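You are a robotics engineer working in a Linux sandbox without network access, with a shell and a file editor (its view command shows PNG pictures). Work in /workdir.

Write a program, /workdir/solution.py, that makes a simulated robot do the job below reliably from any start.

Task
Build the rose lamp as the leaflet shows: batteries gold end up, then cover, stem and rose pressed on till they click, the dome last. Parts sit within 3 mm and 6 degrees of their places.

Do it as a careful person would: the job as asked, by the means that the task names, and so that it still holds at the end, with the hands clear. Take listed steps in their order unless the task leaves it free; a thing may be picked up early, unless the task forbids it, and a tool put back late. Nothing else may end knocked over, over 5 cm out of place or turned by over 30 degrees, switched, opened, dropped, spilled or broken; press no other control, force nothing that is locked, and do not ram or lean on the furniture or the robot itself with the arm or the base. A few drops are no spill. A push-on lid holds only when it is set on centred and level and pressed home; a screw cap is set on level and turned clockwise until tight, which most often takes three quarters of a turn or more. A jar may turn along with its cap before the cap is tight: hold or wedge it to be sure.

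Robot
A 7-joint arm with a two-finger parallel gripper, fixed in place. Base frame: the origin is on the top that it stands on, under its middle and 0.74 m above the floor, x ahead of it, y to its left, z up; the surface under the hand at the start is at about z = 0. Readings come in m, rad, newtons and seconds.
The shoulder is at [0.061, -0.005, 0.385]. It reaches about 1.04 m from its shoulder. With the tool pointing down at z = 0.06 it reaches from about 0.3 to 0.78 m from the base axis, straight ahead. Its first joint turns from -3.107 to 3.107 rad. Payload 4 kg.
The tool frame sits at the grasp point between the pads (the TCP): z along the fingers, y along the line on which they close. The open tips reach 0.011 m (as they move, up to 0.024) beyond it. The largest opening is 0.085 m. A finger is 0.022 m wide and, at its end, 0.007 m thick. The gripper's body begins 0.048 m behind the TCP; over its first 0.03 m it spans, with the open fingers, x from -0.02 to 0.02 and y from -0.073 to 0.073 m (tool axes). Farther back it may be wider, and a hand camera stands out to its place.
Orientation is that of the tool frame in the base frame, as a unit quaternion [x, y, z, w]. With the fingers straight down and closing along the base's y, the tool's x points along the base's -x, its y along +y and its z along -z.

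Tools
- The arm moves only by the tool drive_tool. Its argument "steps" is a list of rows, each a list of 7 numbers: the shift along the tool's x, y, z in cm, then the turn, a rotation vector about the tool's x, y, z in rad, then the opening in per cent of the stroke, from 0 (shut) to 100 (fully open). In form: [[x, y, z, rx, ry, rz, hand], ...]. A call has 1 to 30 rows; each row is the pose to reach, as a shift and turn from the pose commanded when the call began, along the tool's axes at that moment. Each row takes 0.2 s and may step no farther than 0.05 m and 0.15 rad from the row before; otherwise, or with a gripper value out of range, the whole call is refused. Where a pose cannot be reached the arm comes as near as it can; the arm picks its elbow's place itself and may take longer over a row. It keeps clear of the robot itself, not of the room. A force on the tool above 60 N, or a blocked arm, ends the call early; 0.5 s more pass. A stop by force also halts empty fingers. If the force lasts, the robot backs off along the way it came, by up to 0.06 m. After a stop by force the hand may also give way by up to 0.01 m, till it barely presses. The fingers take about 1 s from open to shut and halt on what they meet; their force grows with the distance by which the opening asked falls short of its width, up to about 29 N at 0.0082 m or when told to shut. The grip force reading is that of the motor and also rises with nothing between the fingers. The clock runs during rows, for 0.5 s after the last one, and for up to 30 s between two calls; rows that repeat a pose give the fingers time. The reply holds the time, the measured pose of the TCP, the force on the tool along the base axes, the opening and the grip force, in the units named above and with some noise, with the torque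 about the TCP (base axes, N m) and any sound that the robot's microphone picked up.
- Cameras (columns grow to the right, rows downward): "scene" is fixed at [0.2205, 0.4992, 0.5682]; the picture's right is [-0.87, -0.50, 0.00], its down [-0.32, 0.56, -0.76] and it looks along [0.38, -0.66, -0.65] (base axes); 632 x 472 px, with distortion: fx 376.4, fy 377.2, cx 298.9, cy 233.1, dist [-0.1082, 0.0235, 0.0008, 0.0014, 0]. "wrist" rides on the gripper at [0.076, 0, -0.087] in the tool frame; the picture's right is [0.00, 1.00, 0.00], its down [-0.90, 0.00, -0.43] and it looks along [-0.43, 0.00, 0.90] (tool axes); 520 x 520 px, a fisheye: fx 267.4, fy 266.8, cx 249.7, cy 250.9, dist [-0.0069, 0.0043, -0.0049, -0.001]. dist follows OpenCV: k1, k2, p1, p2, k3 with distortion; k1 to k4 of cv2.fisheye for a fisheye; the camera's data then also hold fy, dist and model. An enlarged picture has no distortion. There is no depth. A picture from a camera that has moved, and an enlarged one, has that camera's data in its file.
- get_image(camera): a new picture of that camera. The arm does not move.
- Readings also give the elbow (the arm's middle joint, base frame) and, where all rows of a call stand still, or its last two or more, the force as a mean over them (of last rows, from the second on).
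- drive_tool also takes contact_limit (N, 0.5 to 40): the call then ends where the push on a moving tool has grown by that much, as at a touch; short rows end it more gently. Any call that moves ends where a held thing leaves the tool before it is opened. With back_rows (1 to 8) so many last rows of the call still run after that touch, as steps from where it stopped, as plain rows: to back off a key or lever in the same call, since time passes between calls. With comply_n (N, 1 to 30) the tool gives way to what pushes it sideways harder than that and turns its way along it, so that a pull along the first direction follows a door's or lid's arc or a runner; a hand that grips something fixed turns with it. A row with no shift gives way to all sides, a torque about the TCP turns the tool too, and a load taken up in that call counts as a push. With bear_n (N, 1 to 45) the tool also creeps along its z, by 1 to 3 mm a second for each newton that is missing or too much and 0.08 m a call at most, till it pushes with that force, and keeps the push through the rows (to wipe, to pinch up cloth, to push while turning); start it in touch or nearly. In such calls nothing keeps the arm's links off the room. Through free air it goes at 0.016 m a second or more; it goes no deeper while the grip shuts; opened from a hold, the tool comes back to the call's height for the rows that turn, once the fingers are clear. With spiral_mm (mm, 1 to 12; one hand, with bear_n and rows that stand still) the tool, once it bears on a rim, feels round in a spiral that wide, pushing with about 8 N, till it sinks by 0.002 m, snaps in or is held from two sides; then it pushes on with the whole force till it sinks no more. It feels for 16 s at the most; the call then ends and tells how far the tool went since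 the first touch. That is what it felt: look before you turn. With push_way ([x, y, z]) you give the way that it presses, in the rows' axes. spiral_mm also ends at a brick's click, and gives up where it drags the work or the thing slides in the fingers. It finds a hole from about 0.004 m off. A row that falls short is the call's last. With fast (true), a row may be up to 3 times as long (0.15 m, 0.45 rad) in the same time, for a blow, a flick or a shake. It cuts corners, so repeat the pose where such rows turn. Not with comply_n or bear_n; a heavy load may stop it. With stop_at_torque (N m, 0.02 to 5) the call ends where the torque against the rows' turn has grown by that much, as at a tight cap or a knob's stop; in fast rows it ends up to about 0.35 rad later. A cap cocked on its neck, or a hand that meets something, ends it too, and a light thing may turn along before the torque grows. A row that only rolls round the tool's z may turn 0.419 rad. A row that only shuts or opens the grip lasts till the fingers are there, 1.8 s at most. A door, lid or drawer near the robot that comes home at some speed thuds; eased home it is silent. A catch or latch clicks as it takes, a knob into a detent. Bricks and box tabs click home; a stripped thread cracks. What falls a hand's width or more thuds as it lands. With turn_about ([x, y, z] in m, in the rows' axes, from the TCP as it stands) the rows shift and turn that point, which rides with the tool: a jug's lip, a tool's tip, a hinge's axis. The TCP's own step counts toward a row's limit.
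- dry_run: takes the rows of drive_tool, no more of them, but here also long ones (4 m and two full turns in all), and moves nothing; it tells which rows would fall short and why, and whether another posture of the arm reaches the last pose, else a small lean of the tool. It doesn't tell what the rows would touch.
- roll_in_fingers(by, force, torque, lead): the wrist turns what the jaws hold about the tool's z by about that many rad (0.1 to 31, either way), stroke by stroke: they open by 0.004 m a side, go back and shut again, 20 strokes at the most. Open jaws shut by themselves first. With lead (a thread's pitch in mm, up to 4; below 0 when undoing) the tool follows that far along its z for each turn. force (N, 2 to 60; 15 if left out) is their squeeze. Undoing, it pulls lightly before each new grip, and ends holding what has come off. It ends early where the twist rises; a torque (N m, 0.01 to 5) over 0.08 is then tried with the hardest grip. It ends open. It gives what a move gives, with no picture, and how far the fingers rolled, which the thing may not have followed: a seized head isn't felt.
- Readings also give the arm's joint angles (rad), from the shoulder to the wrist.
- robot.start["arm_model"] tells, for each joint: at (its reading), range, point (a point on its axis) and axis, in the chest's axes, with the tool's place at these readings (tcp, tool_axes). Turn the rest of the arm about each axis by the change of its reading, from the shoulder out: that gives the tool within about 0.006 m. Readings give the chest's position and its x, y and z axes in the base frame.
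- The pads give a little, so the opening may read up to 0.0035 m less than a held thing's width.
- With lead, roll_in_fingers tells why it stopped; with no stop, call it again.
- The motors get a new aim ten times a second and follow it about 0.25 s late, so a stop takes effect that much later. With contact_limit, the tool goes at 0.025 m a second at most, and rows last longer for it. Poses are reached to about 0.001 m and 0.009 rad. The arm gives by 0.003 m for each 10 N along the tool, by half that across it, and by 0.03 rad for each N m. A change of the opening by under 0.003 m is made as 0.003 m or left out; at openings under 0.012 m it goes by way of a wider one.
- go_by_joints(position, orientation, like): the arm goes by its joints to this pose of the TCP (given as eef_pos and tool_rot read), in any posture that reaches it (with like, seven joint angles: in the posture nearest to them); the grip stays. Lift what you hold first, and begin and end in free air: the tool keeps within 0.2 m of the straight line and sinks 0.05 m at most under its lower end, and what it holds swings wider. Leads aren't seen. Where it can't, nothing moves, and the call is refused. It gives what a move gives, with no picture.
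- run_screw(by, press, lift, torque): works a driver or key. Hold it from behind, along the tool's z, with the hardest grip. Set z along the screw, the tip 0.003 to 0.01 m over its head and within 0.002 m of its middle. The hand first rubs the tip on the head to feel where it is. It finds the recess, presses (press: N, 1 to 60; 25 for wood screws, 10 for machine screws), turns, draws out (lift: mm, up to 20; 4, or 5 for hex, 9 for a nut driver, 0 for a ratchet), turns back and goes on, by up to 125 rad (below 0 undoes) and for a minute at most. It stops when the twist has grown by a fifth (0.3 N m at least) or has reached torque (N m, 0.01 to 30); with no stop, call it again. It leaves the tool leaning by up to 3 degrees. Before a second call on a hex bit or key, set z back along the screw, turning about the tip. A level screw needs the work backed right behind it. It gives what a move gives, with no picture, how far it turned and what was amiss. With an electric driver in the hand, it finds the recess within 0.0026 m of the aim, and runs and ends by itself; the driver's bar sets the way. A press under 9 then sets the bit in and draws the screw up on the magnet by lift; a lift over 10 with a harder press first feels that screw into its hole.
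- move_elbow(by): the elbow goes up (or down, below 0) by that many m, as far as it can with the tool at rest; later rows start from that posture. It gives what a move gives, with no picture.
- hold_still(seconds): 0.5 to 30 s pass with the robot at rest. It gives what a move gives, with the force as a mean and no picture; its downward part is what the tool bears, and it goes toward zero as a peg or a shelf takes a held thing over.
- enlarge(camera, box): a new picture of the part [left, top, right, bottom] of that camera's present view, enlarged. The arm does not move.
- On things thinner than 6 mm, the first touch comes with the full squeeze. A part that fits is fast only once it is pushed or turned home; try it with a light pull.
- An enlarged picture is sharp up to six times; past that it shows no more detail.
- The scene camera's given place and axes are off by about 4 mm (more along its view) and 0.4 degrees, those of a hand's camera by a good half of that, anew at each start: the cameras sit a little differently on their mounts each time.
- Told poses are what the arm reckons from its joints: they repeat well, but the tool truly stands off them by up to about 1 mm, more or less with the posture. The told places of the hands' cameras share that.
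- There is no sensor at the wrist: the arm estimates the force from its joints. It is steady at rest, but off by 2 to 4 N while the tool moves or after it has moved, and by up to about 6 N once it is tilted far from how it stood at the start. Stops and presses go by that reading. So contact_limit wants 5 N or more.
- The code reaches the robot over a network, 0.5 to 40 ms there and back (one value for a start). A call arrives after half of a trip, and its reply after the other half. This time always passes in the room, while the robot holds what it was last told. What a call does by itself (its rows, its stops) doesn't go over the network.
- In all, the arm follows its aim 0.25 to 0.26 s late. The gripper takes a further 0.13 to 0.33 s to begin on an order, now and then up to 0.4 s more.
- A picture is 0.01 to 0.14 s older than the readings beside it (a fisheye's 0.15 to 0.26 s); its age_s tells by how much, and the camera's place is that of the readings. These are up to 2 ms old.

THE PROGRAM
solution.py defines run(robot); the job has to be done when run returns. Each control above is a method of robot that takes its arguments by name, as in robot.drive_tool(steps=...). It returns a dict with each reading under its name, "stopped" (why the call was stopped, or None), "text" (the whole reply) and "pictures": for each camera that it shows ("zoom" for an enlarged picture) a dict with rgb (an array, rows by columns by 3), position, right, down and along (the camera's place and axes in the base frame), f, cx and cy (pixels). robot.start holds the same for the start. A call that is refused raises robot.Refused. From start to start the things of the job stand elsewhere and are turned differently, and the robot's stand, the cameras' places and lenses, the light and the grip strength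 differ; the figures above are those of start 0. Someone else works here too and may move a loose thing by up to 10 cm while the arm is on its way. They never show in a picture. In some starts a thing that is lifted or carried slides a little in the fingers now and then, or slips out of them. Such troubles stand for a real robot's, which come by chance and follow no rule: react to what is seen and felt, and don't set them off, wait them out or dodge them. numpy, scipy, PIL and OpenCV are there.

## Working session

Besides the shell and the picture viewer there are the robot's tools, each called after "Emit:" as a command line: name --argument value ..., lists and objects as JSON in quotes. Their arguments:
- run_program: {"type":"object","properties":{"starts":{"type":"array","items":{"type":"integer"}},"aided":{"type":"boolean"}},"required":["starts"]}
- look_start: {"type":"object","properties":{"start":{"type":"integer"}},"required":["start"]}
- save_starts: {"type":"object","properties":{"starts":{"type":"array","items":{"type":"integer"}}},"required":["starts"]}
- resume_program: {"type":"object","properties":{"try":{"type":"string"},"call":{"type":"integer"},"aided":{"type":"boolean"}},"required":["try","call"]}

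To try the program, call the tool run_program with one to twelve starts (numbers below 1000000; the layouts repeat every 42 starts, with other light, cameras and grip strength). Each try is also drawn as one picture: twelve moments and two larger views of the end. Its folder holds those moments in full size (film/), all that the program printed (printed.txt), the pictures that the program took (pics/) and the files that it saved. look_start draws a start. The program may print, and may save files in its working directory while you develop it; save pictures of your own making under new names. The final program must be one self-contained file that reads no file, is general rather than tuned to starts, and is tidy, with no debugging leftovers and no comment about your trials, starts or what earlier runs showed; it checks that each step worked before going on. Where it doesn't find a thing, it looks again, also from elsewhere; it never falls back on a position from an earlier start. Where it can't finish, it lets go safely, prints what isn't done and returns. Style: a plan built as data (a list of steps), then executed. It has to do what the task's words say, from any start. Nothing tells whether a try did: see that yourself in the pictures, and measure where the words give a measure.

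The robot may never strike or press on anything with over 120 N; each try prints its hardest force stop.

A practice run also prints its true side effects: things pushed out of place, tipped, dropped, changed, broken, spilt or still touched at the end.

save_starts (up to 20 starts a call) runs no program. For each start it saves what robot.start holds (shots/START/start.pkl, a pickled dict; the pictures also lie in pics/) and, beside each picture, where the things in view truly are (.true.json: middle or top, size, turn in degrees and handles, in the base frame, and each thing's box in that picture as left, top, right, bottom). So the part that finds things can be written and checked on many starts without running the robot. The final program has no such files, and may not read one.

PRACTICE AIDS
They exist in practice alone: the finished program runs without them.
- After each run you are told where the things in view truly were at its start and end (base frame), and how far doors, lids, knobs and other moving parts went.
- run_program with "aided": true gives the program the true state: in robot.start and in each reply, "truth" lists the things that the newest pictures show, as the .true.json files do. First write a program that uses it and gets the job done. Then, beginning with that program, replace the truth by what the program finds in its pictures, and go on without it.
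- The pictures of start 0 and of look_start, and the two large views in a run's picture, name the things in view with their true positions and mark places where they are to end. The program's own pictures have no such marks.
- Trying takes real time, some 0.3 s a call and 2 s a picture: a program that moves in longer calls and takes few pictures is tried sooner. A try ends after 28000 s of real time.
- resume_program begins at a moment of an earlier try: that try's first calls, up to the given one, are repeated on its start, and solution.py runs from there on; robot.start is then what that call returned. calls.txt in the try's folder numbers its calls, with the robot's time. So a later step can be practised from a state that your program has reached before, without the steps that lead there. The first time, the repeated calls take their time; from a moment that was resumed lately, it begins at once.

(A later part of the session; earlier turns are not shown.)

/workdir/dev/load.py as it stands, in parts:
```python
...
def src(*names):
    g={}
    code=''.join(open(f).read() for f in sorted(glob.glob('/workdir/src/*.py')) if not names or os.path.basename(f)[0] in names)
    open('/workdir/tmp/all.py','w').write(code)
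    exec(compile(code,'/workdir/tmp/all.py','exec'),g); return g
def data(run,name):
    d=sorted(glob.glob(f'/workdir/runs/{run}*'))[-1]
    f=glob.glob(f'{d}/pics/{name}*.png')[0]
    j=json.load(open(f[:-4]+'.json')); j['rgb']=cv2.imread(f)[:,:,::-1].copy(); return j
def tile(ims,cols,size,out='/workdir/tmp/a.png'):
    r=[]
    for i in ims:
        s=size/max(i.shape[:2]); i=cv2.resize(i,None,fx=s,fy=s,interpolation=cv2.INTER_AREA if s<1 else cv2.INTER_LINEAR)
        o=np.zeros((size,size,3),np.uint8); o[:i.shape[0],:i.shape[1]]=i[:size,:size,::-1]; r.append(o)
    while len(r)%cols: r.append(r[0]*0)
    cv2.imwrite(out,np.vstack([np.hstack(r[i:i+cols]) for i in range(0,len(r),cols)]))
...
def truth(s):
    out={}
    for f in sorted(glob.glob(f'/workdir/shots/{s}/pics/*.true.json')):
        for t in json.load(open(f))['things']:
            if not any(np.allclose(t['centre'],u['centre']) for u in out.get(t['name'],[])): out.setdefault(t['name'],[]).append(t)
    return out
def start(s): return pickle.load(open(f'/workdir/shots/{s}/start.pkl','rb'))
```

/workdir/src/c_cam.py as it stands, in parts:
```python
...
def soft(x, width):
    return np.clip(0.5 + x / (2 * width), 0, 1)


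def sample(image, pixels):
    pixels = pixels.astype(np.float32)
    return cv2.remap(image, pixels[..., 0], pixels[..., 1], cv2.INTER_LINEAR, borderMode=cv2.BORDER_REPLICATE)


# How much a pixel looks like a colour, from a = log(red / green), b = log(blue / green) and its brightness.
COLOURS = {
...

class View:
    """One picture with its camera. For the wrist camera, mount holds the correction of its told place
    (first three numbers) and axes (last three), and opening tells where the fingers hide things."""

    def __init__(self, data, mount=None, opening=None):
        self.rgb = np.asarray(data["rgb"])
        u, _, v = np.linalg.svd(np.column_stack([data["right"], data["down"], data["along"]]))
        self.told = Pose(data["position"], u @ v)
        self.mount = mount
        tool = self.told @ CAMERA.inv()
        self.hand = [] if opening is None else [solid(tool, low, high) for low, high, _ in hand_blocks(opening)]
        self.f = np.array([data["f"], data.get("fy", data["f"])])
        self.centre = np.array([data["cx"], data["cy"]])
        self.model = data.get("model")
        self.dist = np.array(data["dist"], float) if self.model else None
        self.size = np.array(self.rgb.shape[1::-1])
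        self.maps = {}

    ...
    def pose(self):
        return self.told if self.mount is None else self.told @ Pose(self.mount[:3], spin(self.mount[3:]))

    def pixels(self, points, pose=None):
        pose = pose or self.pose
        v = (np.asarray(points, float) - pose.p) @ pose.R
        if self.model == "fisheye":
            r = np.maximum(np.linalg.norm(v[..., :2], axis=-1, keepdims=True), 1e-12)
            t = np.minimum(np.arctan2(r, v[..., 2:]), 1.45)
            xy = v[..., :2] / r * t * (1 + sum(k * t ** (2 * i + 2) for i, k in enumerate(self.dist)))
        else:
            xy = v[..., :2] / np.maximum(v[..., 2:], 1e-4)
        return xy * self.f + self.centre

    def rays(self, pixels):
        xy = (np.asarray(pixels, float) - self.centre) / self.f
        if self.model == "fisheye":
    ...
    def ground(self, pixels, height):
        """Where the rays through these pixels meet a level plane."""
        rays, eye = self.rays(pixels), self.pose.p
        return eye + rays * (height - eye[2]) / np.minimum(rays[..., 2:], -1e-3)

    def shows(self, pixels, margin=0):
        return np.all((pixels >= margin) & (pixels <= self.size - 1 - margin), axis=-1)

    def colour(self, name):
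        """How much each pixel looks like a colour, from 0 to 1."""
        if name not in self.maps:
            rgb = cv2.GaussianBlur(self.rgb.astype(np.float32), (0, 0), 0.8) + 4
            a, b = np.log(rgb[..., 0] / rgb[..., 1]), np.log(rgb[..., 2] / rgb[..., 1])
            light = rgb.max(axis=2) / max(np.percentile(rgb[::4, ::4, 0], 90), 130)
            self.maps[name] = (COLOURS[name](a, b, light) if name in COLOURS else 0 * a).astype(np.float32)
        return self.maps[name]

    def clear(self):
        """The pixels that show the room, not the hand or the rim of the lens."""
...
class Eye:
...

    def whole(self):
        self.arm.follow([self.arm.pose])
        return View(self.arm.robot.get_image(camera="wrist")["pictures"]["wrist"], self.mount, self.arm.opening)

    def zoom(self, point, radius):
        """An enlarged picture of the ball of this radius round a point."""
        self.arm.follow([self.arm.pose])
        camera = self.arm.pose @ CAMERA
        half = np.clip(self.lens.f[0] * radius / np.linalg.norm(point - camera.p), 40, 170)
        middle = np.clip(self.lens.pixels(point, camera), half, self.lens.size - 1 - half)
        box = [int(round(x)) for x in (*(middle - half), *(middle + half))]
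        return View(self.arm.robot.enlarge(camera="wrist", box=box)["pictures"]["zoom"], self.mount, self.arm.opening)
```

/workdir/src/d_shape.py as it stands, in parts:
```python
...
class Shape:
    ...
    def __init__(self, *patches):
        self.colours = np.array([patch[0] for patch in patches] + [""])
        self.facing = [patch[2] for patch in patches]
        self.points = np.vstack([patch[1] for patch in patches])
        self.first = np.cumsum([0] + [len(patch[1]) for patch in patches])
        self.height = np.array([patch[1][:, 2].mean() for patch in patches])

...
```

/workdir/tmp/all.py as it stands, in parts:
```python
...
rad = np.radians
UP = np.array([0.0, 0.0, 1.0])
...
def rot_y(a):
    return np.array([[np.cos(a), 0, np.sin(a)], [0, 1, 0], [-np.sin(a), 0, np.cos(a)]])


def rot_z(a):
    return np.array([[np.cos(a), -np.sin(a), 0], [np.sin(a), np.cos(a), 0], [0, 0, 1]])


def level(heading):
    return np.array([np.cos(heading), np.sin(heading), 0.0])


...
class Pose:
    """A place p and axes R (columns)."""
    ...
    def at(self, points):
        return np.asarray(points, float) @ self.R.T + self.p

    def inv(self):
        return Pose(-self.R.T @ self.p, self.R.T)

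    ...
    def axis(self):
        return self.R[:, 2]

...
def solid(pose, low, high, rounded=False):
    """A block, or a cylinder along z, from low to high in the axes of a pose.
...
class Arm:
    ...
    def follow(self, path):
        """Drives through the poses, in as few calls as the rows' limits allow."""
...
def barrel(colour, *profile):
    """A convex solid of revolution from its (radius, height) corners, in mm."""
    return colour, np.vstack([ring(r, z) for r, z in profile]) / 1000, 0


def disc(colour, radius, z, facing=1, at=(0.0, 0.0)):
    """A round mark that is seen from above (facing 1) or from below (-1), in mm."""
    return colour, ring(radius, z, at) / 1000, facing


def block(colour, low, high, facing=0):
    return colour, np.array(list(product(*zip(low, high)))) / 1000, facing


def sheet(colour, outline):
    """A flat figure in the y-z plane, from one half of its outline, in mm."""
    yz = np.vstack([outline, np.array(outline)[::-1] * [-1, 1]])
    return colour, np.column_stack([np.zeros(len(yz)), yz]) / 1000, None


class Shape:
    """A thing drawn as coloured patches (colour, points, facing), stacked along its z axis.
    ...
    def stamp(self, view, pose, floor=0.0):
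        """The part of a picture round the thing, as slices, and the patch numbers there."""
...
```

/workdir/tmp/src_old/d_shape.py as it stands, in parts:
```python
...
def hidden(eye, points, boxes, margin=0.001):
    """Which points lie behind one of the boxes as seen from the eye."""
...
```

View /workdir/tmp/a.png

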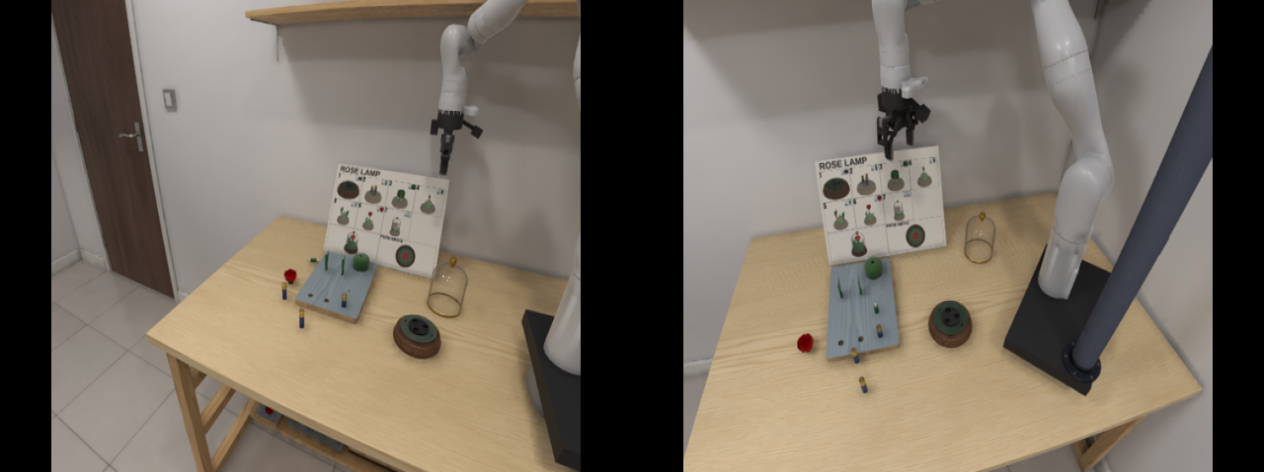

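```bash
cd /workdir && python3 - <<'E'
s=open('src/c_cam.py').read()
s=s.replace('''            xy = v[..., :2] / np.maximum(v[..., 2:], 1e-4)
''','''            xy = v[..., :2] / np.maximum(v[..., 2:], 1e-4)
            if self.model:
                square = np.minimum(np.sum(xy ** 2, axis=-1, keepdims=True), 3.0)
                xy = xy * (1 + self.dist[0] * square + self.dist[1] * square ** 2)
''')
open('src/c_cam.py','w').write(s)
E
cat > src/e_kit.py <<'E'


# ---------------------------------------------------------------- the kit (shapes in mm, from each part's foot)

FELT, DECK, BOARD_TOP = 0.034, 0.040, 0.018
BOARD = np.array([0.1, 0.145, 0.0])  # half its size
WELLS = [0.0175 * level(rad(t)) for t in (90, 210, 330)]
SLOTS = [np.array([x, 0.0, 0.0]) for x in (-0.038, 0.038)]

# colours: those it is found by, the first lying round the height `middle`
# bulk: blocks (half x, half y, from z, to z) and cylinders (radius, from z, to z) that hold it
# rests: the tilt (degrees) and the height of its foot in each way that it can rest; `socket` is the depth of its hole
#        in the parts board
# grips: where the pads may hold it (width, from z, to z), and the heights that they must stay between
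Kind = namedtuple("Kind", "count shape colours middle bulk rests socket grips")

KIT = {
    "base": Kind(
        1, Shape(barrel("brown", (62, 0), (63, 3), (63, 10), (58, 25.5)), barrel("brown", (47.5, 25.5), (47.5, 34)),
                 disc("green", 47.5, 34), barrel("hole", (26.2, 34), (26.2, 40)), disc("grey", 26.2, 40),
                 *[disc("hole", 7.4, 40.01, 1, 1000 * well[:2]) for well in WELLS],
                 *[block("hole", (1000 * x - 1.6, -5, 34.01), (1000 * x + 1.6, 5, 34.01), 1) for x, _, _ in SLOTS]),
        ("green",), 34, [(63, 0, 27), (47.5, 27, 34), (26.2, 34, 40)], [(0, 0)], None, []),
    "dome": Kind(
        1, Shape(barrel("gold", (52, 0), (52, 4)), disc("glass", 49.5, 4), barrel("gold", (5.9, 121), (4.5, 130)),
                 barrel("gold", (8, 130), (10, 132), (10, 141), (8, 143))),
        ("gold",), 134, [(52, 0, 100), (42, 100, 115), (25, 115, 121), (10, 121, 143)], [(0, 0)], None,
        [(20, 131, 142, 125, 200)]),
    "cover": Kind(
        1, Shape(barrel("green", (30, 0), (30, 28), (24, 34.5), (5.5, 37)), disc("gold", 5.5, 37.1)),
        ("green", "gold"), 18, [(30, 0, 37)], [(0, 0), (90, 30), (180, 37)], None, [(60, 8, 28, 9, 200)]),
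    "rose": Kind(
        1, Shape(barrel("green", (9, 0), (9, 11)), disc("hole", 2.7, -0.01, -1),
                 barrel("red", (9, 11), (14, 13), (20, 21), (21.3, 30), (15, 38), (8, 40))),
        ("red", "green"), 26, [(9, 0, 11), (21.5, 11, 40)], [(0, 0), (90, 21), (180, 40)], None, [(43, 22, 34, 17, 38)]),
    "leaf": Kind(
        2, Shape(sheet("green", [(7.2, 22.8), (10.3, 26.6), (14.2, 31.8), (17.3, 37.8), (19.4, 44.3), (20.1, 50.8),
                                 (19.5, 57.8), (17.7, 64.6), (13.6, 72), (6.8, 67.1), (2.4, 61.3), (0, 57.1)]),
                 block("green", (-2, -7, 12), (2, 7, 26)), block("green", (-1.3, -4.6, 0), (1.3, 4.6, 12))),
        ("green",), 43, [(2, 7, 0, 26), (2, 20, 26, 72)], [(90, 2)], 12, [(2, 36, 57, 36, 200)]),
    "battery": Kind(
        3, Shape(barrel("navy", (6.5, 0), (7, 0.6), (7, 33)), barrel("gold", (7, 33), (7, 48.4), (6.4, 49)),
                 barrel("steel", (2.6, 49), (2.6, 50.4))),
        ("gold", "navy"), 41, [(7, 0, 50.5)], [(0, 0), (90, 7), (180, 50.5)], 14,
        [(14, 37, 49, 37, 200), (14, 15, 45, 15, 48)]),
    "stem": Kind(
        1, Shape(barrel("steel", (2.3, 0), (2.9, 0.8), (2.9, 11)), barrel("green", (6, 11), (6, 31), (5.5, 33)),
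                 barrel("white", (2.5, 33), (2.5, 42.6), (1.5, 43.8))),
        ("green",), 22, [(3, 0, 11), (6, 11, 33), (2.5, 33, 44)], [(90, 6)], 11, [(12, 14, 32, 14, 200)]),
}


class Thing:
    """A part of the kit, its pose and the height of what it rests on."""

    def __init__(self, name, pose, floor=0.0):
        self.name, self.kind, self.pose, self.floor = name, KIT[name], pose, floor
        self.fitted = False

    @property
    def middle(self):
        return self.pose.at([0, 0, self.kind.middle / 1000])

    @property
    def length(self):
        return self.kind.bulk[-1][-1] / 1000

    def blocks(self):
        for *half, low, high in self.kind.bulk:
            yield (np.array([-half[0], -half[-1], low]) / 1000, np.array([half[0], half[-1], high]) / 1000,
                   len(half) == 1)

    def solids(self):
        return [solid(self.pose, *block) for block in self.blocks()]
E
cat > src/f_find.py <<'E'


# ---------------------------------------------------------------- finding things

CELL = 0.005
GRID = np.stack(np.meshgrid(np.arange(-0.2, 1.15, CELL), np.arange(-1.0, 1.0, CELL), [0.0]), -1)[:, :, 0]


def map_of(views, colour, height=0.0):
    """A colour as seen from straight above, for what lies at this height."""
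    total, count = np.zeros((2, *GRID.shape[:2]), np.float32)
    for view in views:
        pixels = view.pixels(GRID + height * UP)
        seen = view.shows(pixels) * sample(view.clear().astype(np.float32), pixels)
        total += seen * sample(view.colour(colour), pixels)
        count += seen
    return total / np.maximum(count, 1)


def match_plate(image, fields, turn):
    """Where a pattern of rectangles (weight, x from, x to, y from, y to) fits a map best, and how well."""
    reach = int(np.hypot(*np.abs(np.array(fields)[:, 1:].reshape(-1, 2, 2)).max(axis=(0, 2))) / CELL) + 1
    offsets = CELL * np.stack(np.meshgrid(*[np.arange(-reach, reach + 1)] * 2, [0]), -1)[:, :, 0]

    def best_at(yaw):
        x, y, _ = np.moveaxis(offsets @ rot_z(yaw), -1, 0)
        pattern = sum(w * soft(np.minimum(x - x0, x1 - x), CELL / 2) * soft(np.minimum(y - y0, y1 - y), CELL / 2)
                      for w, x0, x1, y0, y1 in fields)
        score = cv2.filter2D(image, -1, pattern / pattern.clip(0).sum(), borderType=cv2.BORDER_CONSTANT)
        cell = np.unravel_index(score.argmax(), score.shape)
        return score[cell], yaw, cell

    _, yaw, _ = max(map(best_at, np.arange(0, turn, rad(6))))
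    score, yaw, cell = max(map(best_at, yaw + rad(np.arange(-4, 5))))
    return Pose(GRID[cell], rot_z(yaw)), score


def find_board(views):
    x, y, _ = BOARD
    fields = [(2, -x, x, -y, y), (-1, -x - 0.03, x + 0.03, -y - 0.03, y + 0.03)]
    return match_plate(map_of(views, "board", BOARD_TOP), fields, np.pi)


def find_leaflet(views, table):
    """The middle of the leaflet's lower edge, with y pointing to its back."""
    within = np.zeros(table.shape, np.uint8)
    cv2.fillConvexPoly(within, cv2.convexHull(cv2.findNonZero((table > 0.5).astype(np.uint8))), 1)
    fields = [(2, -0.21, 0.21, 0, 0.06), (-1, -0.26, 0.26, -0.02, 0.06)]
    return match_plate(within * map_of(views, "paper") - table, fields, 2 * np.pi)


class Search:
    """Looks for parts in some pictures, leaving out what the known things account for."""

    def __init__(self, room, views, known):
        self.room, self.views, self.known = room, views, list(known)
        self.masks = {}

    def free(self, view, colour):
        if (view, colour) not in self.masks:
            taken = np.zeros(view.rgb.shape[:2], np.uint8)
            for thing in self.known:
                if colour in thing.kind.colours and (thing.middle - view.pose.p) @ view.pose.axis > 0.03:
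                    window, labels = thing.kind.shape.stamp(view, thing.pose, thing.floor)
                    width = 1 + 2 * int(1 + 0.002 * view.f[0] / np.linalg.norm(thing.middle - view.pose.p))
                    mine = (thing.kind.shape.colours == colour)[labels].astype(np.uint8)
                    taken[window] |= cv2.dilate(mine, np.ones((width, width), np.uint8))
            self.masks[view, colour] = view.clear() & (taken == 0)
        return self.masks[view, colour]

    def agreement(self, thing, view):
        """How well the colours in a picture agree with a thing, from 0 to 1; None where it can't tell."""
        if not view.shows(view.pixels(thing.middle), 8):
            return None
        window, labels = thing.kind.shape.stamp(view, thing.pose, thing.floor)
        both = either = shown = drawn = 0
        for colour in thing.kind.colours:
            mine, free = (thing.kind.shape.colours == colour)[labels], self.free(view, colour)[window]
            seen = view.colour(colour)[window] * free
            area, overlap = np.count_nonzero(mine & free), seen[mine].sum()
            both, either = both + overlap, either + area + seen.sum() - overlap
            shown, drawn = shown + area, drawn + np.count_nonzero(mine)
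        return both / either if shown > max(10, 0.4 * drawn) else None

    def likeness(self, thing):
        """The agreement over all pictures, leaving out the worst few: there it may be hidden."""
        scores = sorted(s for s in (self.agreement(thing, view) for view in self.views) if s is not None)
        scores = scores[len(scores) // 3:]
        return sum(scores) / max(len(scores), min(2, len(self.views)))

    def blobs(self, view, kind):
        """The middles of the patches in a picture that have the colour and about the size of a kind."""
        colour = kind.colours[0]
        mask = ((view.colour(colour) > 0.4) & self.free(view, colour)).astype(np.uint8)
        _, _, stats, centres = cv2.connectedComponentsWithStats(mask)
        spots = view.ground(centres[1:], kind.middle / 1000)
        size = np.sqrt(stats[1:, cv2.CC_STAT_AREA]) * np.linalg.norm(spots - view.pose.p, axis=1) / view.f[0]
        return centres[1:][(size > max(0.005, 0.6e-3 * kind.bulk[-1][0])) & (size < 0.11) & (stats[1:, -1] > 12)]

    def guesses(self, name, view, pixel):
        """For each way that a part may rest under a pixel: the part, turned in the ways that differ."""
        kind = KIT[name]
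        for floor in (0.0, BOARD_TOP, FELT, DECK):
            rests = list(kind.rests)
            if floor == BOARD_TOP and kind.socket:
                rests.append((0, -kind.socket))
            for tilt, foot in rests:
                R = rot_y(rad(tilt))
                spot = view.ground(pixel, floor + (foot + kind.middle * R[2, 2]) / 1000)
                if self.room.may_rest(spot, floor):
                    yaws = np.arange(12) * np.pi / 6 if tilt % 180 else [0] if name != "leaf" else np.arange(8) * np.pi / 8
                    turned = [rot_z(yaw) @ R for yaw in yaws]
                    yield [Thing(name, Pose(spot - R[:, 2] * kind.middle / 1000, R), floor) for R in turned]

    def polish(self, thing):
        """Shifts and turns a guess for as long as it gets more likely."""
        best = self.likeness(thing)
        turns = thing.name == "leaf" or abs(thing.pose.axis[2]) < 0.95
        moves = [(0.002, 0, 0), (0, 0.002, 0), (0, 0, 0.16)][:3 if turns else 2]
        for scale, move, sign in product((1, 1, 0.5), moves, (1, -1)):
            x, y, yaw = scale * sign * np.array(move)
            for _ in range(4):
                about = Pose(thing.middle)
                other = Thing(thing.name, about @ Pose([x, y, 0], rot_z(yaw)) @ about.inv() @ thing.pose, thing.floor)
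                score = self.likeness(other)
                if score <= best:
                    break
                best, thing = score, other
        return best, thing

    def candidates(self, name, near=None, radius=0.03):
        """The likely places of a kind, best first, each with its likeness."""
        found, tried = [], set()
        for view in self.views:
            for pixel in self.blobs(view, KIT[name]):
                for turned in self.guesses(name, view, pixel):
                    spot = turned[0].middle
                    cell = (*np.round(spot / [0.004, 0.004, 0.001]), len(turned))
                    if cell in tried or (near is not None and np.linalg.norm((spot - near)[:2]) > radius):
                        continue
                    score, k = max((self.agreement(thing, view) or 0, k) for k, thing in enumerate(turned))
                    if score > 0.15:
                        tried.add(cell)
                        found.append((self.likeness(turned[k]), turned[k]))
        chosen = []
        for score, thing in sorted(found, key=lambda pair: -pair[0]):
            if score > 0.12 and len(chosen) < 4 + 2 * KIT[name].count and not any(
                    np.all(np.abs(thing.middle - other.middle) < [0.01, 0.01, 0.001]) for other in chosen):
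                chosen.append(thing)
        return sorted(map(self.polish, chosen), key=lambda pair: -pair[0])

    def accept(self, thing):
        self.known.append(thing)
        self.masks = {key: mask for key, mask in self.masks.items() if key[1] not in thing.kind.colours}
E
cat > dev/t_find.py <<'E'
from load import *
import time
g=src(); globals().update(g)
NAMES={'base':'lamp base','dome':'lamp dome','cover':'battery cover','rose':'lamp rose','leaf':'leaf pick','battery':'battery','stem':'light stem'}
def views_of(run,pat,mount,opening=0.085):
    out=[]
    for f in sorted(glob.glob(f'/workdir/runs/{run}/pics/{pat}.png')):
        j=json.load(open(f[:-4]+'.json')); j['rgb']=cv2.imread(f)[:,:,::-1].copy(); out.append(View(j,mount,opening))
    return out
class R:
    def may_rest(self,spot,floor):
        if np.hypot(*spot[:2])>1.05: return False
        l=self.leaflet.inv().at(spot)
        if abs(l[0])<0.23 and l[1]>0: return False
        e=(np.abs(self.board.inv().at(spot))-BOARD)[:2].max()
        return floor==0 and e>-0.006 or floor==BOARD_TOP and e<0.006
if __name__=='__main__':
  for s in eval(sys.argv[1]):
    t=truth(s); m=np.zeros(6)
    vs=views_of(f'010_start{s}','*wrist',m)[1:]
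    t0=time.time(); r=R(); r.board,sb=find_board(vs[:3]); tab=map_of(vs[:3],'table'); r.leaflet,sl=find_leaflet(vs[:3],tab)
    c=np.array(t['battery cover'][0]['centre']); y=rad(t['leaf pick'][0]['yaw']); B=Pose([*(c-rot_z(y)@[0.045,0.1,0])[:2],0],rot_z(y))
    print('start',s,'board',(B.inv()@r.board).p[:2],round(np.degrees((B.inv()@r.board).yaw)),'%.2f'%sb,'leaflet',(B.inv()@r.leaflet).p[:2],round(np.degrees((B.inv()@r.leaflet).yaw)),'%.2f'%sl,'%.1fs'%(time.time()-t0))
    S=Search(r,vs,[])
    for name in KIT:
        t0=time.time(); c=S.candidates(name); line_=''
        acc=[]
        for sc,th in c:
            ce=th.pose.at([0,0,th.length/2]); d=min(np.linalg.norm(ce-u['centre']) for u in t[NAMES[name]])
            ok=len(acc)<KIT[name].count and all(np.linalg.norm((th.middle-o.middle)[:2])>0.013 for o in acc)
            if ok: acc.append(th)
            line_+=' %s%.2f(%.0f)'%('*' if ok else '',sc,d*1000)
        for th in acc: S.accept(th)
        print('   ',name,'%.1fs'%(time.time()-t0),line_)
E
cd dev && python3 t_find.py '[0,3,5,6,13,20,23,27]'
```

```text
start 0 board [ 0.0005 -0.0025] 180 0.86 leaflet [0.1065 0.1672] 0 1.17 2.6s
    base 2.3s  *0.83(3) 0.83(3) 0.23(229)
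    dome 0.8s  *0.38(3)
    cover 3.0s  *0.90(4) 0.90(4) 0.82(5) 0.82(4) 0.72(13) 0.72(13)
    rose 1.5s  *0.88(4) 0.76(4) 0.49(4) 0.49(4)
    leaf 2.7s  *0.85(4) *0.75(4) 0.33(658) 0.27(22) 0.27(25) 0.26(27) 0.26(25) 0.22(33)
    battery 3.7s  *0.31(7) *0.29(4) *0.27(4) 0.25(15) 0.24(4) 0.23(6) 0.23(10) 0.22(31) 0.22(26) 0.18(25)
    stem 1.0s  *0.79(4) 0.15(733) 0.13(426)
start 3 board [-0.0024  0.0017] 180 0.80 leaflet [ 0.1744 -0.4296] 180 1.23 2.6s
    base 2.2s  *0.83(4) 0.83(4) 0.83(4) 0.23(222)
    dome 0.6s  *0.39(4)
    cover 3.1s  *0.89(4) 0.89(4) 0.83(5) 0.83(5) 0.73(13) 0.71(15)
    rose 1.4s  *0.90(3) 0.71(9) 0.45(6)
    leaf 2.7s  *0.87(4) *0.82(4) 0.45(190) 0.43(185) 0.38(26) 0.29(308) 0.29(311) 0.27(662)
    battery 1.5s  *0.31(3) *0.29(4) *0.28(4) 0.18(19)
    stem 2.0s  *0.73(3) 0.37(208) 0.34(214) 0.32(335) 0.30(579) 0.29(443)
start 5 board [-0.    -0.005] -180 0.74 leaflet [ 0.155 -0.43 ] -180 1.18 1.9s
    base 2.1s  *0.78(2) 0.78(2) 0.78(2) 0.78(2) 0.23(342)
    dome 0.6s  *0.39(5)
    cover 2.6s  *0.87(2) 0.82(3) 0.81(3) 0.81(2) 0.71(13) 0.58(25)
    rose 1.5s  *0.88(2) 0.75(8) 0.49(8) 0.22(445) 0.19(454) 0.14(429)
    leaf 2.9s  *0.89(2) 0.88(2) *0.86(2) 0.86(2) 0.46(180) 0.45(181) 0.38(27) 0.38(28)
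    battery 3.6s  *0.32(2) *0.29(3) *0.28(3) 0.25(5) 0.22(11) 0.21(18) 0.19(18) 0.18(18) 0.15(23) 0.15(19)
    stem 2.1s  *0.79(3) 0.55(6) 0.38(244) 0.38(244) 0.32(419) 0.30(479)
start 6 board [ 0.0005 -0.0011] 180 0.85 leaflet [-0.1763 -0.4325] 180 1.20 2.4s
    base 1.6s  *0.84(1) 0.83(1) 0.25(270)
    dome 0.7s  *0.39(1)
    cover 3.3s  *0.89(2) 0.84(2) 0.84(2) 0.84(2) 0.72(13) 0.72(14)
    rose 1.5s  *0.88(2) 0.75(6) 0.48(3) 0.15(446)
    leaf 3.1s  *0.83(3) *0.80(1) 0.49(184) 0.48(185) 0.35(23) 0.35(24) 0.34(277) 0.32(84)
    battery 2.1s  *0.56(1) *0.32(18) *0.29(2) 0.28(3) 0.17(18) 0.17(18) 0.16(18) 0.15(20)
    stem 1.7s  *0.74(2) 0.55(5) 0.36(255) 0.35(250) 0.33(476) 0.32(435)
start 13 board [ 0.0005 -0.0025] 180 0.61 leaflet [0.1136 0.1672] -2 1.18 2.0s
    base 1.4s  *0.76(2) 0.75(3) 0.23(314)
    dome 0.5s  *0.40(2)
    cover 2.2s  *0.88(3) 0.88(3) 0.83(4) 0.82(3) 0.73(13) 0.70(16)
    rose 1.3s  *0.87(2) 0.73(8) 0.47(7) 0.47(7)
    leaf 2.1s  *0.86(2) *0.81(2) 0.30(25) 0.30(27) 0.26(24) 0.23(676) 0.22(29) 0.22(31)
    battery 2.6s  *0.27(2) *0.27(2) *0.26(5) 0.26(14) 0.25(15) 0.25(3) 0.24(7) 0.24(8) 0.23(29)
    stem 0.7s  *0.70(2) 0.28(835) 0.20(892)
start 20 board [-0.0031 -0.0047] 180 0.90 leaflet [ 0.0641 -0.4325] 180 1.21 1.9s
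    base 2.5s  *0.85(4) 0.85(4) 0.31(620) 0.22(235) 0.22(215)
    dome 0.5s  *0.37(4)
    cover 2.7s  *0.88(4) 0.85(5) 0.81(9) 0.73(13) 0.73(13) 0.72(16)
    rose 1.7s  *0.90(4) 0.70(9) 0.47(7) 0.46(7) 0.18(404)
    leaf 2.7s  *0.80(4) *0.71(4) 0.45(287) 0.45(280) 0.44(180) 0.39(593) 0.35(291) 0.34(274)
    battery 1.9s  *0.37(5) *0.30(4) *0.30(5) 0.18(21) 0.18(20) 0.17(21) 0.16(23) 0.16(19)
    stem 2.2s  *0.78(5) 0.37(203) 0.31(459) 0.31(292) 0.30(374) 0.28(344)
start 23 board [ 0.0005 -0.0025] 180 0.88 leaflet [ 0.0358 -0.4339] 180 1.19 2.2s
    base 1.9s  *0.85(1) 0.85(0) 0.23(203) 0.22(183)
    dome 0.3s 
    cover 2.8s  *0.89(1) 0.89(1) 0.86(2) 0.86(2) 0.75(12) 0.72(14)
    rose 1.5s  *0.79(1) 0.67(2) 0.63(3) 0.62(8) 0.62(7)
    leaf 2.7s  *0.84(1) 0.83(0) *0.80(0) 0.38(188) 0.36(564) 0.28(286) 0.27(25) 0.26(677)
    battery 1.8s  *0.37(3) *0.28(1) *0.22(1) 0.19(23) 0.18(18)
    stem 1.8s  *0.70(1) 0.36(428) 0.29(432) 0.28(653) 0.27(543) 0.27(579)
start 27 board [ 0.0012 -0.0004] 180 0.36 leaflet [-0.1721 -0.4353] -179 1.18 2.0s
    base 1.8s  *0.77(4) 0.75(5) 0.29(752) 0.23(280)
    dome 0.5s  *0.39(3)
    cover 2.7s  *0.86(3) 0.82(1) 0.73(12) 0.71(10) 0.69(13) 0.63(9)
    rose 1.8s  *0.88(3) 0.67(6) 0.47(3)
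    leaf 2.4s  *0.82(3) *0.72(3) 0.59(7) 0.39(181) 0.38(182) 0.31(23) 0.31(24) 0.24(261)
    battery 1.9s  *0.30(3) 0.30(5) *0.30(3) *0.26(3) 0.16(15)
    stem 2.2s  *0.67(4) 0.35(434) 0.29(800) 0.28(578) 0.28(431) 0.28(786)
```

```bash
cd /workdir/dev && cat > t_col.py <<'E'
from t_find import *
ims=[]
for s,k in ((0,4),(13,5),(23,4),(27,4),(6,3),(20,4),(3,4),(5,5)):
    t=truth(s); vs=views_of(f'010_start{s}','*wrist',np.zeros(6))[1:]
    for name,dz in (('battery',0),('battery',1),('lamp dome',0)):
        u=t[name][dz]; c=np.array(u['centre'])+([0,0,0.06] if name=='lamp dome' else 0)
        v=vs[k if name=='battery' else 7]; p=v.pixels(c).astype(int); p=np.clip(p,25,494)
        w=(slice(p[1]-25,p[1]+25),slice(p[0]-25,p[0]+25))
        m=(255*np.dstack([v.colour('gold'),v.colour('gold'),v.colour('navy')])).astype(np.uint8)
        ims+=[v.rgb[w],m[w]]
tile(ims,12,130)
E
python3 t_col.py
```

```text
(no output)
```

View /workdir/tmp/a.png

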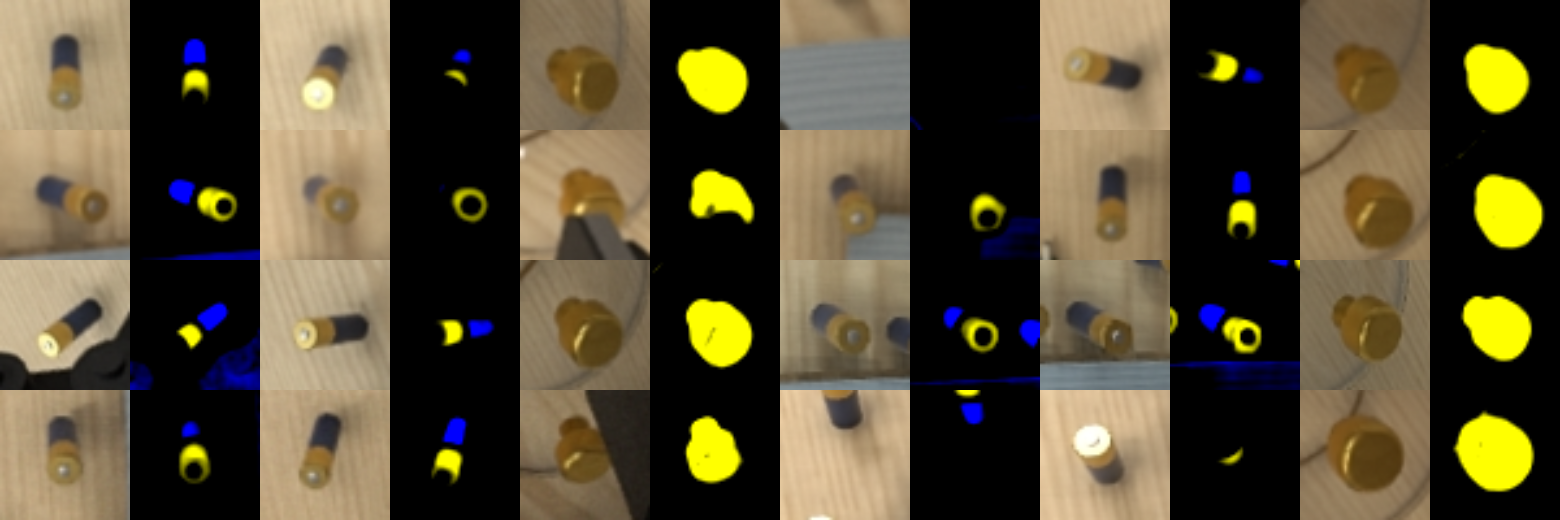

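```bash
cd /workdir/dev && cat > t_stat.py <<'E'
from t_find import *
def abv(v):
    rgb=cv2.GaussianBlur(v.rgb.astype(np.float32),(0,0),0.8)+4
    a,b=np.log(rgb[...,0]/rgb[...,1]),np.log(rgb[...,2]/rgb[...,1])
    return np.dstack([a,b,rgb.max(axis=2)/max(np.percentile(rgb[::4,::4,0],90),130)])
def pc(x): return ' '.join('%5.2f/%5.2f/%5.2f'%tuple(np.percentile(x[:,k],[10,50,90])) for k in range(3)) if len(x) else ''
for s in (0,3,5,6,13,20,23,27):
    t=truth(s); vs=views_of(f'010_start{s}','*wrist',np.zeros(6))[1:]
    c=np.array(t['battery cover'][0]['centre']); y=rad(t['leaf pick'][0]['yaw']); B=Pose([*(c-rot_z(y)@[0.045,0.1,0])[:2],0],rot_z(y))
    r=R(); r.board=B; r.leaflet=B@Pose([0.1,0.167,0])
    S=Search(r,vs,[]); acc={}
    def add(k,x): acc.setdefault(k,[]).append(x.reshape(-1,3))
    bs=[S.polish(Thing('battery',Pose([*u['centre'][:2],u['foot_top_z'][0]]),0.018*(u['foot_top_z'][0]>0.002)))[1] for u in t['battery']]
    for v in vs:
        A=abv(v)
        for k,pts in (('table',np.array([[x,y,0] for x in np.arange(0.12,0.18,0.01) for y in np.arange(-0.3,0.12,0.01)])),('board',np.array([[x,y,0.018] for x in np.arange(-0.09,0.09,0.01) for y in np.arange(-0.09,-0.02,0.01)])),('paper',np.array([[x,0.167+y*0.59,y*0.81] for x in np.arange(-0.1,0.25,0.01) for y in np.arange(0.01,0.1,0.01)]))):
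            p=v.pixels(B.at(pts)); p=p[v.shows(p,2)].astype(int); p=p[v.clear()[p[:,1],p[:,0]]]; add(k,A[p[:,1],p[:,0]])
        for th in bs:
            if not v.shows(v.pixels(th.middle),20): continue
            w,l=th.kind.shape.stamp(v,th.pose,th.floor)
            for k,n in ((0,'navy'),(1,'gold')): add(n,A[w][(l==k)&v.clear()[w]])
    print(s, np.percentile(vs[1].rgb[::4,::4,0],90))
    for k in acc: print('   %-6s'%k,pc(np.vstack(acc[k])))
E
python3 t_stat.py
```

```text
0 200.0
   table   0.10/ 0.11/ 0.13 -0.27/-0.23/-0.21  0.74/ 0.91/ 1.03
   board  -0.08/-0.07/-0.06  0.02/ 0.03/ 0.03  0.61/ 0.74/ 0.83
   paper   0.00/ 0.02/ 0.06 -0.18/-0.06/-0.05  0.35/ 0.79/ 0.92
   navy   -0.21/ 0.05/ 0.11 -0.19/-0.02/ 0.27  0.23/ 0.36/ 0.67
   gold   -0.00/ 0.10/ 0.20 -0.58/-0.34/-0.11  0.42/ 0.75/ 1.13
3 187.0
   table   0.13/ 0.14/ 0.17 -0.30/-0.26/-0.22  0.46/ 0.91/ 1.06
   board  -0.05/-0.04/-0.03  0.00/ 0.01/ 0.02  0.57/ 0.70/ 0.77
   paper   0.03/ 0.05/ 0.12 -0.22/-0.08/-0.07  0.35/ 0.81/ 0.94
   navy    0.01/ 0.12/ 0.17 -0.26/-0.13/ 0.12  0.23/ 0.37/ 0.70
   gold    0.08/ 0.16/ 0.25 -0.69/-0.43/-0.26  0.58/ 0.82/ 1.14
5 220.0
   table   0.14/ 0.15/ 0.16 -0.30/-0.26/-0.23  0.77/ 0.93/ 1.06
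   board  -0.04/-0.03/-0.02 -0.00/ 0.00/ 0.01  0.54/ 0.68/ 0.77
   paper   0.04/ 0.06/ 0.11 -0.22/-0.09/-0.08  0.34/ 0.81/ 0.93
   navy   -0.01/ 0.12/ 0.17 -0.25/-0.11/ 0.11  0.21/ 0.37/ 0.73
   gold    0.04/ 0.16/ 0.25 -0.66/-0.41/-0.21  0.58/ 0.82/ 1.10
6 169.0
   table   0.09/ 0.10/ 0.12 -0.26/-0.23/-0.20  0.78/ 0.95/ 1.05
   board  -0.09/-0.08/-0.06  0.03/ 0.04/ 0.05  0.49/ 0.72/ 0.82
   paper  -0.01/ 0.01/ 0.05 -0.17/-0.05/-0.04  0.38/ 0.82/ 0.93
   navy   -0.04/ 0.07/ 0.13 -0.22/-0.09/ 0.16  0.24/ 0.37/ 0.66
   gold    0.09/ 0.14/ 0.23 -0.68/-0.42/-0.24  0.58/ 0.78/ 1.07
13 192.0
   table   0.14/ 0.15/ 0.16 -0.31/-0.28/-0.24  0.78/ 0.93/ 1.07
   board  -0.04/-0.03/-0.02 -0.01/-0.01/-0.00  0.57/ 0.68/ 0.77
   paper   0.04/ 0.06/ 0.10 -0.24/-0.10/-0.09  0.38/ 0.80/ 0.92
   navy   -0.14/ 0.10/ 0.15 -0.24/-0.06/ 0.21  0.22/ 0.36/ 0.64
   gold    0.03/ 0.14/ 0.26 -0.66/-0.38/-0.13  0.40/ 0.68/ 1.10
20 191.0
   table   0.08/ 0.09/ 0.10 -0.26/-0.22/-0.20  0.76/ 0.93/ 1.02
   board  -0.11/-0.09/-0.09  0.03/ 0.03/ 0.04  0.65/ 0.77/ 0.83
   paper  -0.02/-0.00/ 0.03 -0.17/-0.05/-0.05  0.40/ 0.85/ 0.96
   navy   -0.05/ 0.05/ 0.08 -0.18/-0.07/ 0.15  0.21/ 0.34/ 0.63
   gold    0.02/ 0.12/ 0.21 -0.68/-0.40/-0.19  0.45/ 0.66/ 1.13
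23 253.0
   table   0.13/ 0.14/ 0.17 -0.29/-0.25/-0.22  0.52/ 0.90/ 1.06
   board  -0.05/-0.04/-0.03  0.01/ 0.01/ 0.01  0.58/ 0.70/ 0.79
   paper   0.03/ 0.05/ 0.08 -0.20/-0.08/-0.07  0.36/ 0.78/ 0.90
   navy   -0.00/ 0.12/ 0.16 -0.21/-0.10/ 0.17  0.24/ 0.36/ 0.64
   gold    0.07/ 0.19/ 0.29 -0.69/-0.43/-0.19  0.48/ 0.67/ 1.00
27 190.0
   table   0.14/ 0.15/ 0.16 -0.32/-0.29/-0.26  0.76/ 0.94/ 1.07
   board  -0.04/-0.03/-0.02 -0.03/-0.02/-0.02  0.56/ 0.69/ 0.77
   paper   0.04/ 0.06/ 0.10 -0.24/-0.11/-0.10  0.36/ 0.79/ 0.93
   navy    0.01/ 0.12/ 0.15 -0.26/-0.15/ 0.07  0.23/ 0.40/ 0.72
   gold    0.09/ 0.18/ 0.26 -0.69/-0.45/-0.24  0.53/ 0.73/ 1.10
```

```bash
cd /workdir && python3 - <<'E'
s=open('src/c_cam.py').read()
a=s.index('# How much a pixel'); b=s.index('class View')
s=s[:a]+'''def hues(rgb):
    """For each pixel: log(red / green), log(blue / green) and the brightness, 1 for the lit table."""
    rgb = cv2.GaussianBlur(np.asarray(rgb, np.float32), (0, 0), 0.8) + 4
    light = rgb.max(axis=2) / max(np.percentile(rgb[::4, ::4, 0], 90), 130)
    return np.log(rgb[..., 0] / rgb[..., 1]), np.log(rgb[..., 2] / rgb[..., 1]), light


def tint_of(rgb):
    """A camera's colour cast, judged by the wooden table."""
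    a, b, light = hues(rgb)
    wood = (a > 0.02) & (a < 0.25) & (a - b > 0.25) & (a - b < 0.55) & (light > 0.7)
    return (np.median(a[wood]) - 0.12, np.median(b[wood]) + 0.25) if wood.sum() > 500 else (0.0, 0.0)


# How much a pixel looks like a colour, from its hues.
COLOURS = {
    "green": lambda a, b, v: soft(np.minimum(-a, 0.02 - b) - 0.07, 0.05) * soft(-a - b - 0.14, 0.06),
    "red": lambda a, b, v: soft(a - 0.75, 0.15) * soft(a - b - 0.6, 0.15) * soft(b + 0.45, 0.15),
    "gold": lambda a, b, v: soft(-b - 0.47, 0.09) * soft(a + 0.03, 0.05) * soft(-b - 1.6 * a, 0.1) * soft(v - 0.3, 0.1),
    "navy": lambda a, b, v: soft(0.43 - v, 0.07) * soft(b + 0.16, 0.06) * soft(0.2 - a, 0.05) * soft(a + 1.5 * b + 0.15, 0.1),
    "brown": lambda a, b, v: soft(a - 0.24, 0.06) * soft(0.75 - a, 0.1) * soft(b + 0.55, 0.1) * soft(0.85 - v, 0.1),
    "grey": lambda a, b, v: soft(0.13 - np.abs(a), 0.05) * soft(0.17 - np.abs(b), 0.05) * soft(0.7 - v, 0.1),
    "hole": lambda a, b, v: soft(0.24 - v, 0.08),
    "board": lambda a, b, v: soft(b - a - 0.01, 0.025) * soft(0.1 - np.abs(b), 0.03) * soft(v - 0.35, 0.08),
    "paper": lambda a, b, v: soft(b + 0.16, 0.04) * soft(a - b - 0.02, 0.03) * soft(v - 0.55, 0.1),
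    "table": lambda a, b, v: soft(a - b - 0.26, 0.04) * soft(b + 0.42, 0.05) * soft(0.24 - a, 0.04) * soft(v - 0.35, 0.1),
}


'''+s[b:]
s=s.replace('''    def __init__(self, data, mount=None, opening=None):
        self.rgb = np.asarray(data["rgb"])
''','''    def __init__(self, data, tint=None, mount=None, opening=None):
        self.rgb = np.asarray(data["rgb"])
        self.tint = tint or tint_of(self.rgb)
''')
a=s.index('            rgb = cv2.GaussianBlur(self.rgb'); b=s.index('        return self.maps[name]')
s=s[:a]+'''            a, b, light = hues(self.rgb)
            self.maps[name] = COLOURS[name](a - self.tint[0], b - self.tint[1], light).astype(np.float32)
'''+s[b:]
s=s.replace('''    def whole(self):
        self.arm.follow([self.arm.pose])
        return View(self.arm.robot.get_image(camera="wrist")["pictures"]["wrist"], self.mount, self.arm.opening)
''','''    def view(self, data):
        return View(data, self.lens.tint, self.mount, self.arm.opening)

    def whole(self):
        self.arm.follow([self.arm.pose])
        return self.view(self.arm.robot.get_image(camera="wrist")["pictures"]["wrist"])
''')
s=s.replace('''View(self.arm.robot.enlarge(camera="wrist", box=box)["pictures"]["zoom"], self.mount, self.arm.opening)''','''self.view(self.arm.robot.enlarge(camera="wrist", box=box)["pictures"]["zoom"])''')
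open('src/c_cam.py','w').write(s)
s=open('src/d_shape.py').read()
s=s.replace('''        self.facing = [''','''        self.vague = np.array([patch[0] not in COLOURS for patch in patches] + [False])
        self.facing = [''')
open('src/d_shape.py','w').write(s)
s=open('src/e_kit.py').read()
s=s.replace('''barrel("gold", (7, 33), (7, 48.4), (6.4, 49)),
                 barrel("steel", (2.6, 49), (2.6, 50.4))),''','''barrel("gold", (7, 33), (7, 48.6)),
                 disc("shine", 6.95, 48.6), barrel("steel", (2.6, 49), (2.6, 50.4))),''')
s=s.replace('barrel("gold", (52, 0), (52, 4))','barrel("brass", (52, 0), (52, 4))')
open('src/e_kit.py','w').write(s)
s=open('src/f_find.py').read()
s=s.replace('''            mine, free = (thing.kind.shape.colours == colour)[labels], self.free(view, colour)[window]
''','''            mine = (shape.colours == colour)[labels]
            free = self.free(view, colour)[window] & ~shape.vague[labels]
''')
s=s.replace('''        window, labels = thing.kind.shape.stamp(view, thing.pose, thing.floor)
        both =''','''        shape = thing.kind.shape
        window, labels = shape.stamp(view, thing.pose, thing.floor)
        both =''')
s=s.replace('''    fields = [(2, -0.21, 0.21, 0, 0.06), (-1, -0.26, 0.26, -0.02, 0.06)]
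    return match_plate(within * map_of(views, "paper") - table, fields, 2 * np.pi)''','''    fields = [(2, -0.21, 0.21, 0, 0.07), (-1, -0.26, 0.26, -0.03, 0.07)]
    return match_plate(cv2.erode(within, np.ones((5, 5))) * map_of(views, "paper"), fields, 2 * np.pi)''')
open('src/f_find.py','w').write(s)
s=open('dev/t_find.py').read()
s=s.replace("out.append(View(j,mount,opening))","out.append(View(j,out[0].tint if out else None,mount,opening))")
s=s.replace("    S=Search(r,vs,[])","""    d=start(s); b0,s0=find_board([View(d['pictures']['scene']),vs[0]]); print('  tint',np.array(vs[0].tint))
    S=Search(r,vs,[])""")
open('dev/t_find.py','w').write(s)
E
cd dev; python3 t_find.py '[0,3,5,6,13,20,23,27]' | grep -v "leaf \|stem\|cover\|rose\|base"; cat > t_start.py <<'E'
from t_find import *
for s in range(31):
    d=start(s); t=truth(s)
    c=np.array(t['battery cover'][0]['centre']); y=rad(t['leaf pick'][0]['yaw']); B=Pose([*(c-rot_z(y)@[0.045,0.1,0])[:2],0],rot_z(y))
    vs=[View(d['pictures']['scene']),View(d['pictures']['wrist'],None,None,0.085)]
    b,q=find_board(vs); print(s,(B.inv()@b).p[:2],'%.2f'%q,np.array(vs[0].tint),np.array(vs[1].tint))
E
python3 t_start.py
```

```text
start 0 board [ 0.0005 -0.0025] 180 0.84 leaflet [ 0.0393 -0.4374] 180 0.81 2.7s
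  tint [-0.0114  0.0277]
    dome 0.6s  *0.81(3)
    battery 3.9s  *0.55(5) *0.54(4) *0.42(4) 0.33(15) 0.24(26) 0.23(19) 0.22(24) 0.21(18) 0.20(4) 0.18(8)
start 3 board [-0.0024  0.0017] 180 0.82 leaflet [ 0.1815 -0.4296] 180 0.83 2.2s
  tint [0.0195 0.0014]
    dome 0.6s  *0.87(6)
    battery 3.4s  *0.57(4) *0.57(4) *0.55(4) 0.24(20) 0.24(18) 0.24(19) 0.21(18) 0.21(18) 0.21(19) 0.19(19)
start 5 board [-0.    -0.005] -180 0.88 leaflet [-0.255 -0.435] -180 0.85 2.3s
  tint [0.0294 0.0014]
    dome 0.7s  *0.84(4)
    battery 3.8s  *0.60(3) *0.55(5) *0.47(4) 0.46(4) 0.28(18) 0.28(18) 0.25(24) 0.24(18) 0.22(19) 0.21(18)
start 6 board [ 0.0005 -0.0011] 180 0.84 leaflet [-0.1516 -0.436 ] 180 0.81 1.9s
  tint [-0.0174  0.0269]
    dome 0.7s  *0.83(1) 0.13(714)
    battery 3.1s  *0.70(2) *0.56(2) *0.52(2) 0.36(19) 0.29(19) 0.25(18) 0.24(18) 0.24(19) 0.21(18) 0.19(18)
start 13 board [ 0.0005 -0.0025] 180 0.88 leaflet [-0.0455 -0.4374] 180 0.81 2.1s
  tint [ 0.0293 -0.0227]
    dome 0.7s  *0.79(2)
    battery 3.5s  *0.51(4) *0.43(2) *0.40(4) 0.34(14) 0.24(18) 0.21(7) 0.20(7) 0.19(20) 0.19(6) 0.17(18)
start 20 board [-0.0031 -0.0047] 180 0.89 leaflet [ 0.0747 -0.436 ] 180 0.83 2.1s
  tint [-0.0356  0.0342]
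    dome 0.6s  *0.68(3)
    battery 3.4s  *0.51(6) *0.44(4) *0.43(7) 0.20(18) 0.20(21) 0.20(22) 0.19(19) 0.19(25) 0.17(18) 0.16(19)
start 23 board [ 0.0005 -0.0025] 180 0.89 leaflet [ 0.0358 -0.4339] 180 0.82 2.2s
  tint [0.0172 0.003 ]
    dome 0.4s 
    battery 3.2s  *0.54(3) *0.48(1) *0.43(2) 0.26(18) 0.24(18) 0.23(20) 0.23(25) 0.21(19) 0.20(22) 0.17(18)
start 27 board [ 0.0012 -0.0004] 180 0.84 leaflet [ 0.1815 -0.4353] 178 0.82 2.5s
  tint [ 0.0275 -0.0262]
    dome 0.9s  *0.69(2) 0.44(4)
    battery 3.5s  *0.51(1) 0.49(6) *0.48(4) *0.46(3) 0.22(19) 0.21(18) 0.21(14) 0.20(20) 0.18(19) 0.18(19)
0 [-0.0031  0.001 ] 0.84 [0.0108 0.0313] [-0.0114  0.0277]
1 [0.0003 0.0022] 0.85 [ 0.0552 -0.0417] [0.0054 0.0033]
2 [0.0047 0.0017] 0.81 [-0.0021  0.0018] [0.0034 0.0504]
3 [ 0.0012 -0.0018] 0.82 [ 0.0367 -0.0577] [0.0195 0.0014]
4 [ 0.005 -0.   ] 0.83 [ 0.0089 -0.0201] [0.0198 0.0039]
5 [-0.005 -0.005] 0.84 [-0.0232  0.0246] [0.0294 0.0014]
6 [ 0.0005 -0.0011] 0.81 [-0.0125  0.0113] [-0.0174  0.0269]
7 [0.005 0.   ] 0.84 [-0.0343  0.0174] [-0.0016  0.001 ]
8 [0.0047 0.0102] 0.83 [0.0163 0.0044] [-0.0041  0.0162]
9 [0.0019 0.006 ] 0.86 [ 0.0106 -0.0196] [-0.0007  0.0023]
10 [-0.    0.01] 0.85 [ 0.03   -0.0281] [-0.067   0.0348]
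11 [0.004  0.0024] 0.82 [-0.014  -0.0015] [-0.0733  0.0395]
12 [0.0012 0.0052] 0.81 [-0.0159 -0.0162] [ 0.0331 -0.0117]
13 [-0.0066 -0.0025] 0.83 [ 0.0188 -0.0411] [ 0.0293 -0.0227]
14 [-0.0024  0.0017] 0.84 [ 0.038  -0.0258] [0.0229 0.0153]
15 [0.0089 0.006 ] 0.85 [ 0.0598 -0.0487] [ 0.0478 -0.0201]
16 [-0.0094  0.0031] 0.80 [-0.0277 -0.0129] [-0.0167  0.017 ]
17 [-0.  0.] 0.89 [ 0.0203 -0.0097] [-0.0015 -0.0004]
18 [-0.  0.] 0.84 [ 0.0259 -0.0186] [-0.0029 -0.0059]
19 [-0.0024  0.0017] 0.82 [ 0.0459 -0.0291] [-0.001   0.0065]
20 [-0.0031  0.0024] 0.85 [ 0.0256 -0.0197] [-0.0356  0.0342]
21 [0.0047 0.0088] 0.84 [ 0.0521 -0.0454] [ 0.0196 -0.0168]
22 [ 0.0047 -0.0054] 0.83 [ 0.0795 -0.0344] [0.0318 0.0031]
23 [0.0005 0.0045] 0.86 [0.0251 0.0176] [0.0172 0.003 ]
24 [-0.     0.005] 0.77 [-0.0016  0.0233] [-0.0437  0.0456]
25 [-0.0024  0.0017] 0.77 [ 0.0095 -0.017 ] [ 0.0397 -0.0236]
26 [0.0038 0.0051] 0.83 [ 0.0523 -0.0204] [-0.0087  0.0138]
27 [-0.0024  0.0031] 0.82 [ 0.0286 -0.0464] [ 0.0275 -0.0262]
28 [0.0054 0.0024] 0.85 [ 0.0127 -0.0079] [-0.0124  0.0294]
29 [-0.0024 -0.0039] 0.84 [0.0028 0.0114] [0.0085 0.0207]
30 [-0.0024 -0.0039] 0.85 [ 0.0136 -0.0123] [0.0058 0.008 ]
```

```bash
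cd /workdir/dev && cat > t_map.py <<'E'
from t_find import *
ims=[]
for s in (0,5,23):
    vs=views_of(f'010_start{s}','*wrist',np.zeros(6))
    m=(255*np.dstack([map_of(vs[1:4],c) for c in ('table','paper','board')])).astype(np.uint8); ims.append(m)
vs=views_of(f'010_start23','*wrist',np.zeros(6))
ims+=[vs[1].rgb,vs[8].rgb,(255*np.dstack([vs[8].colour('gold')]*3)).astype(np.uint8)]
tile(ims,3,480)
E
python3 t_map.py
```

```text
(no output)
```

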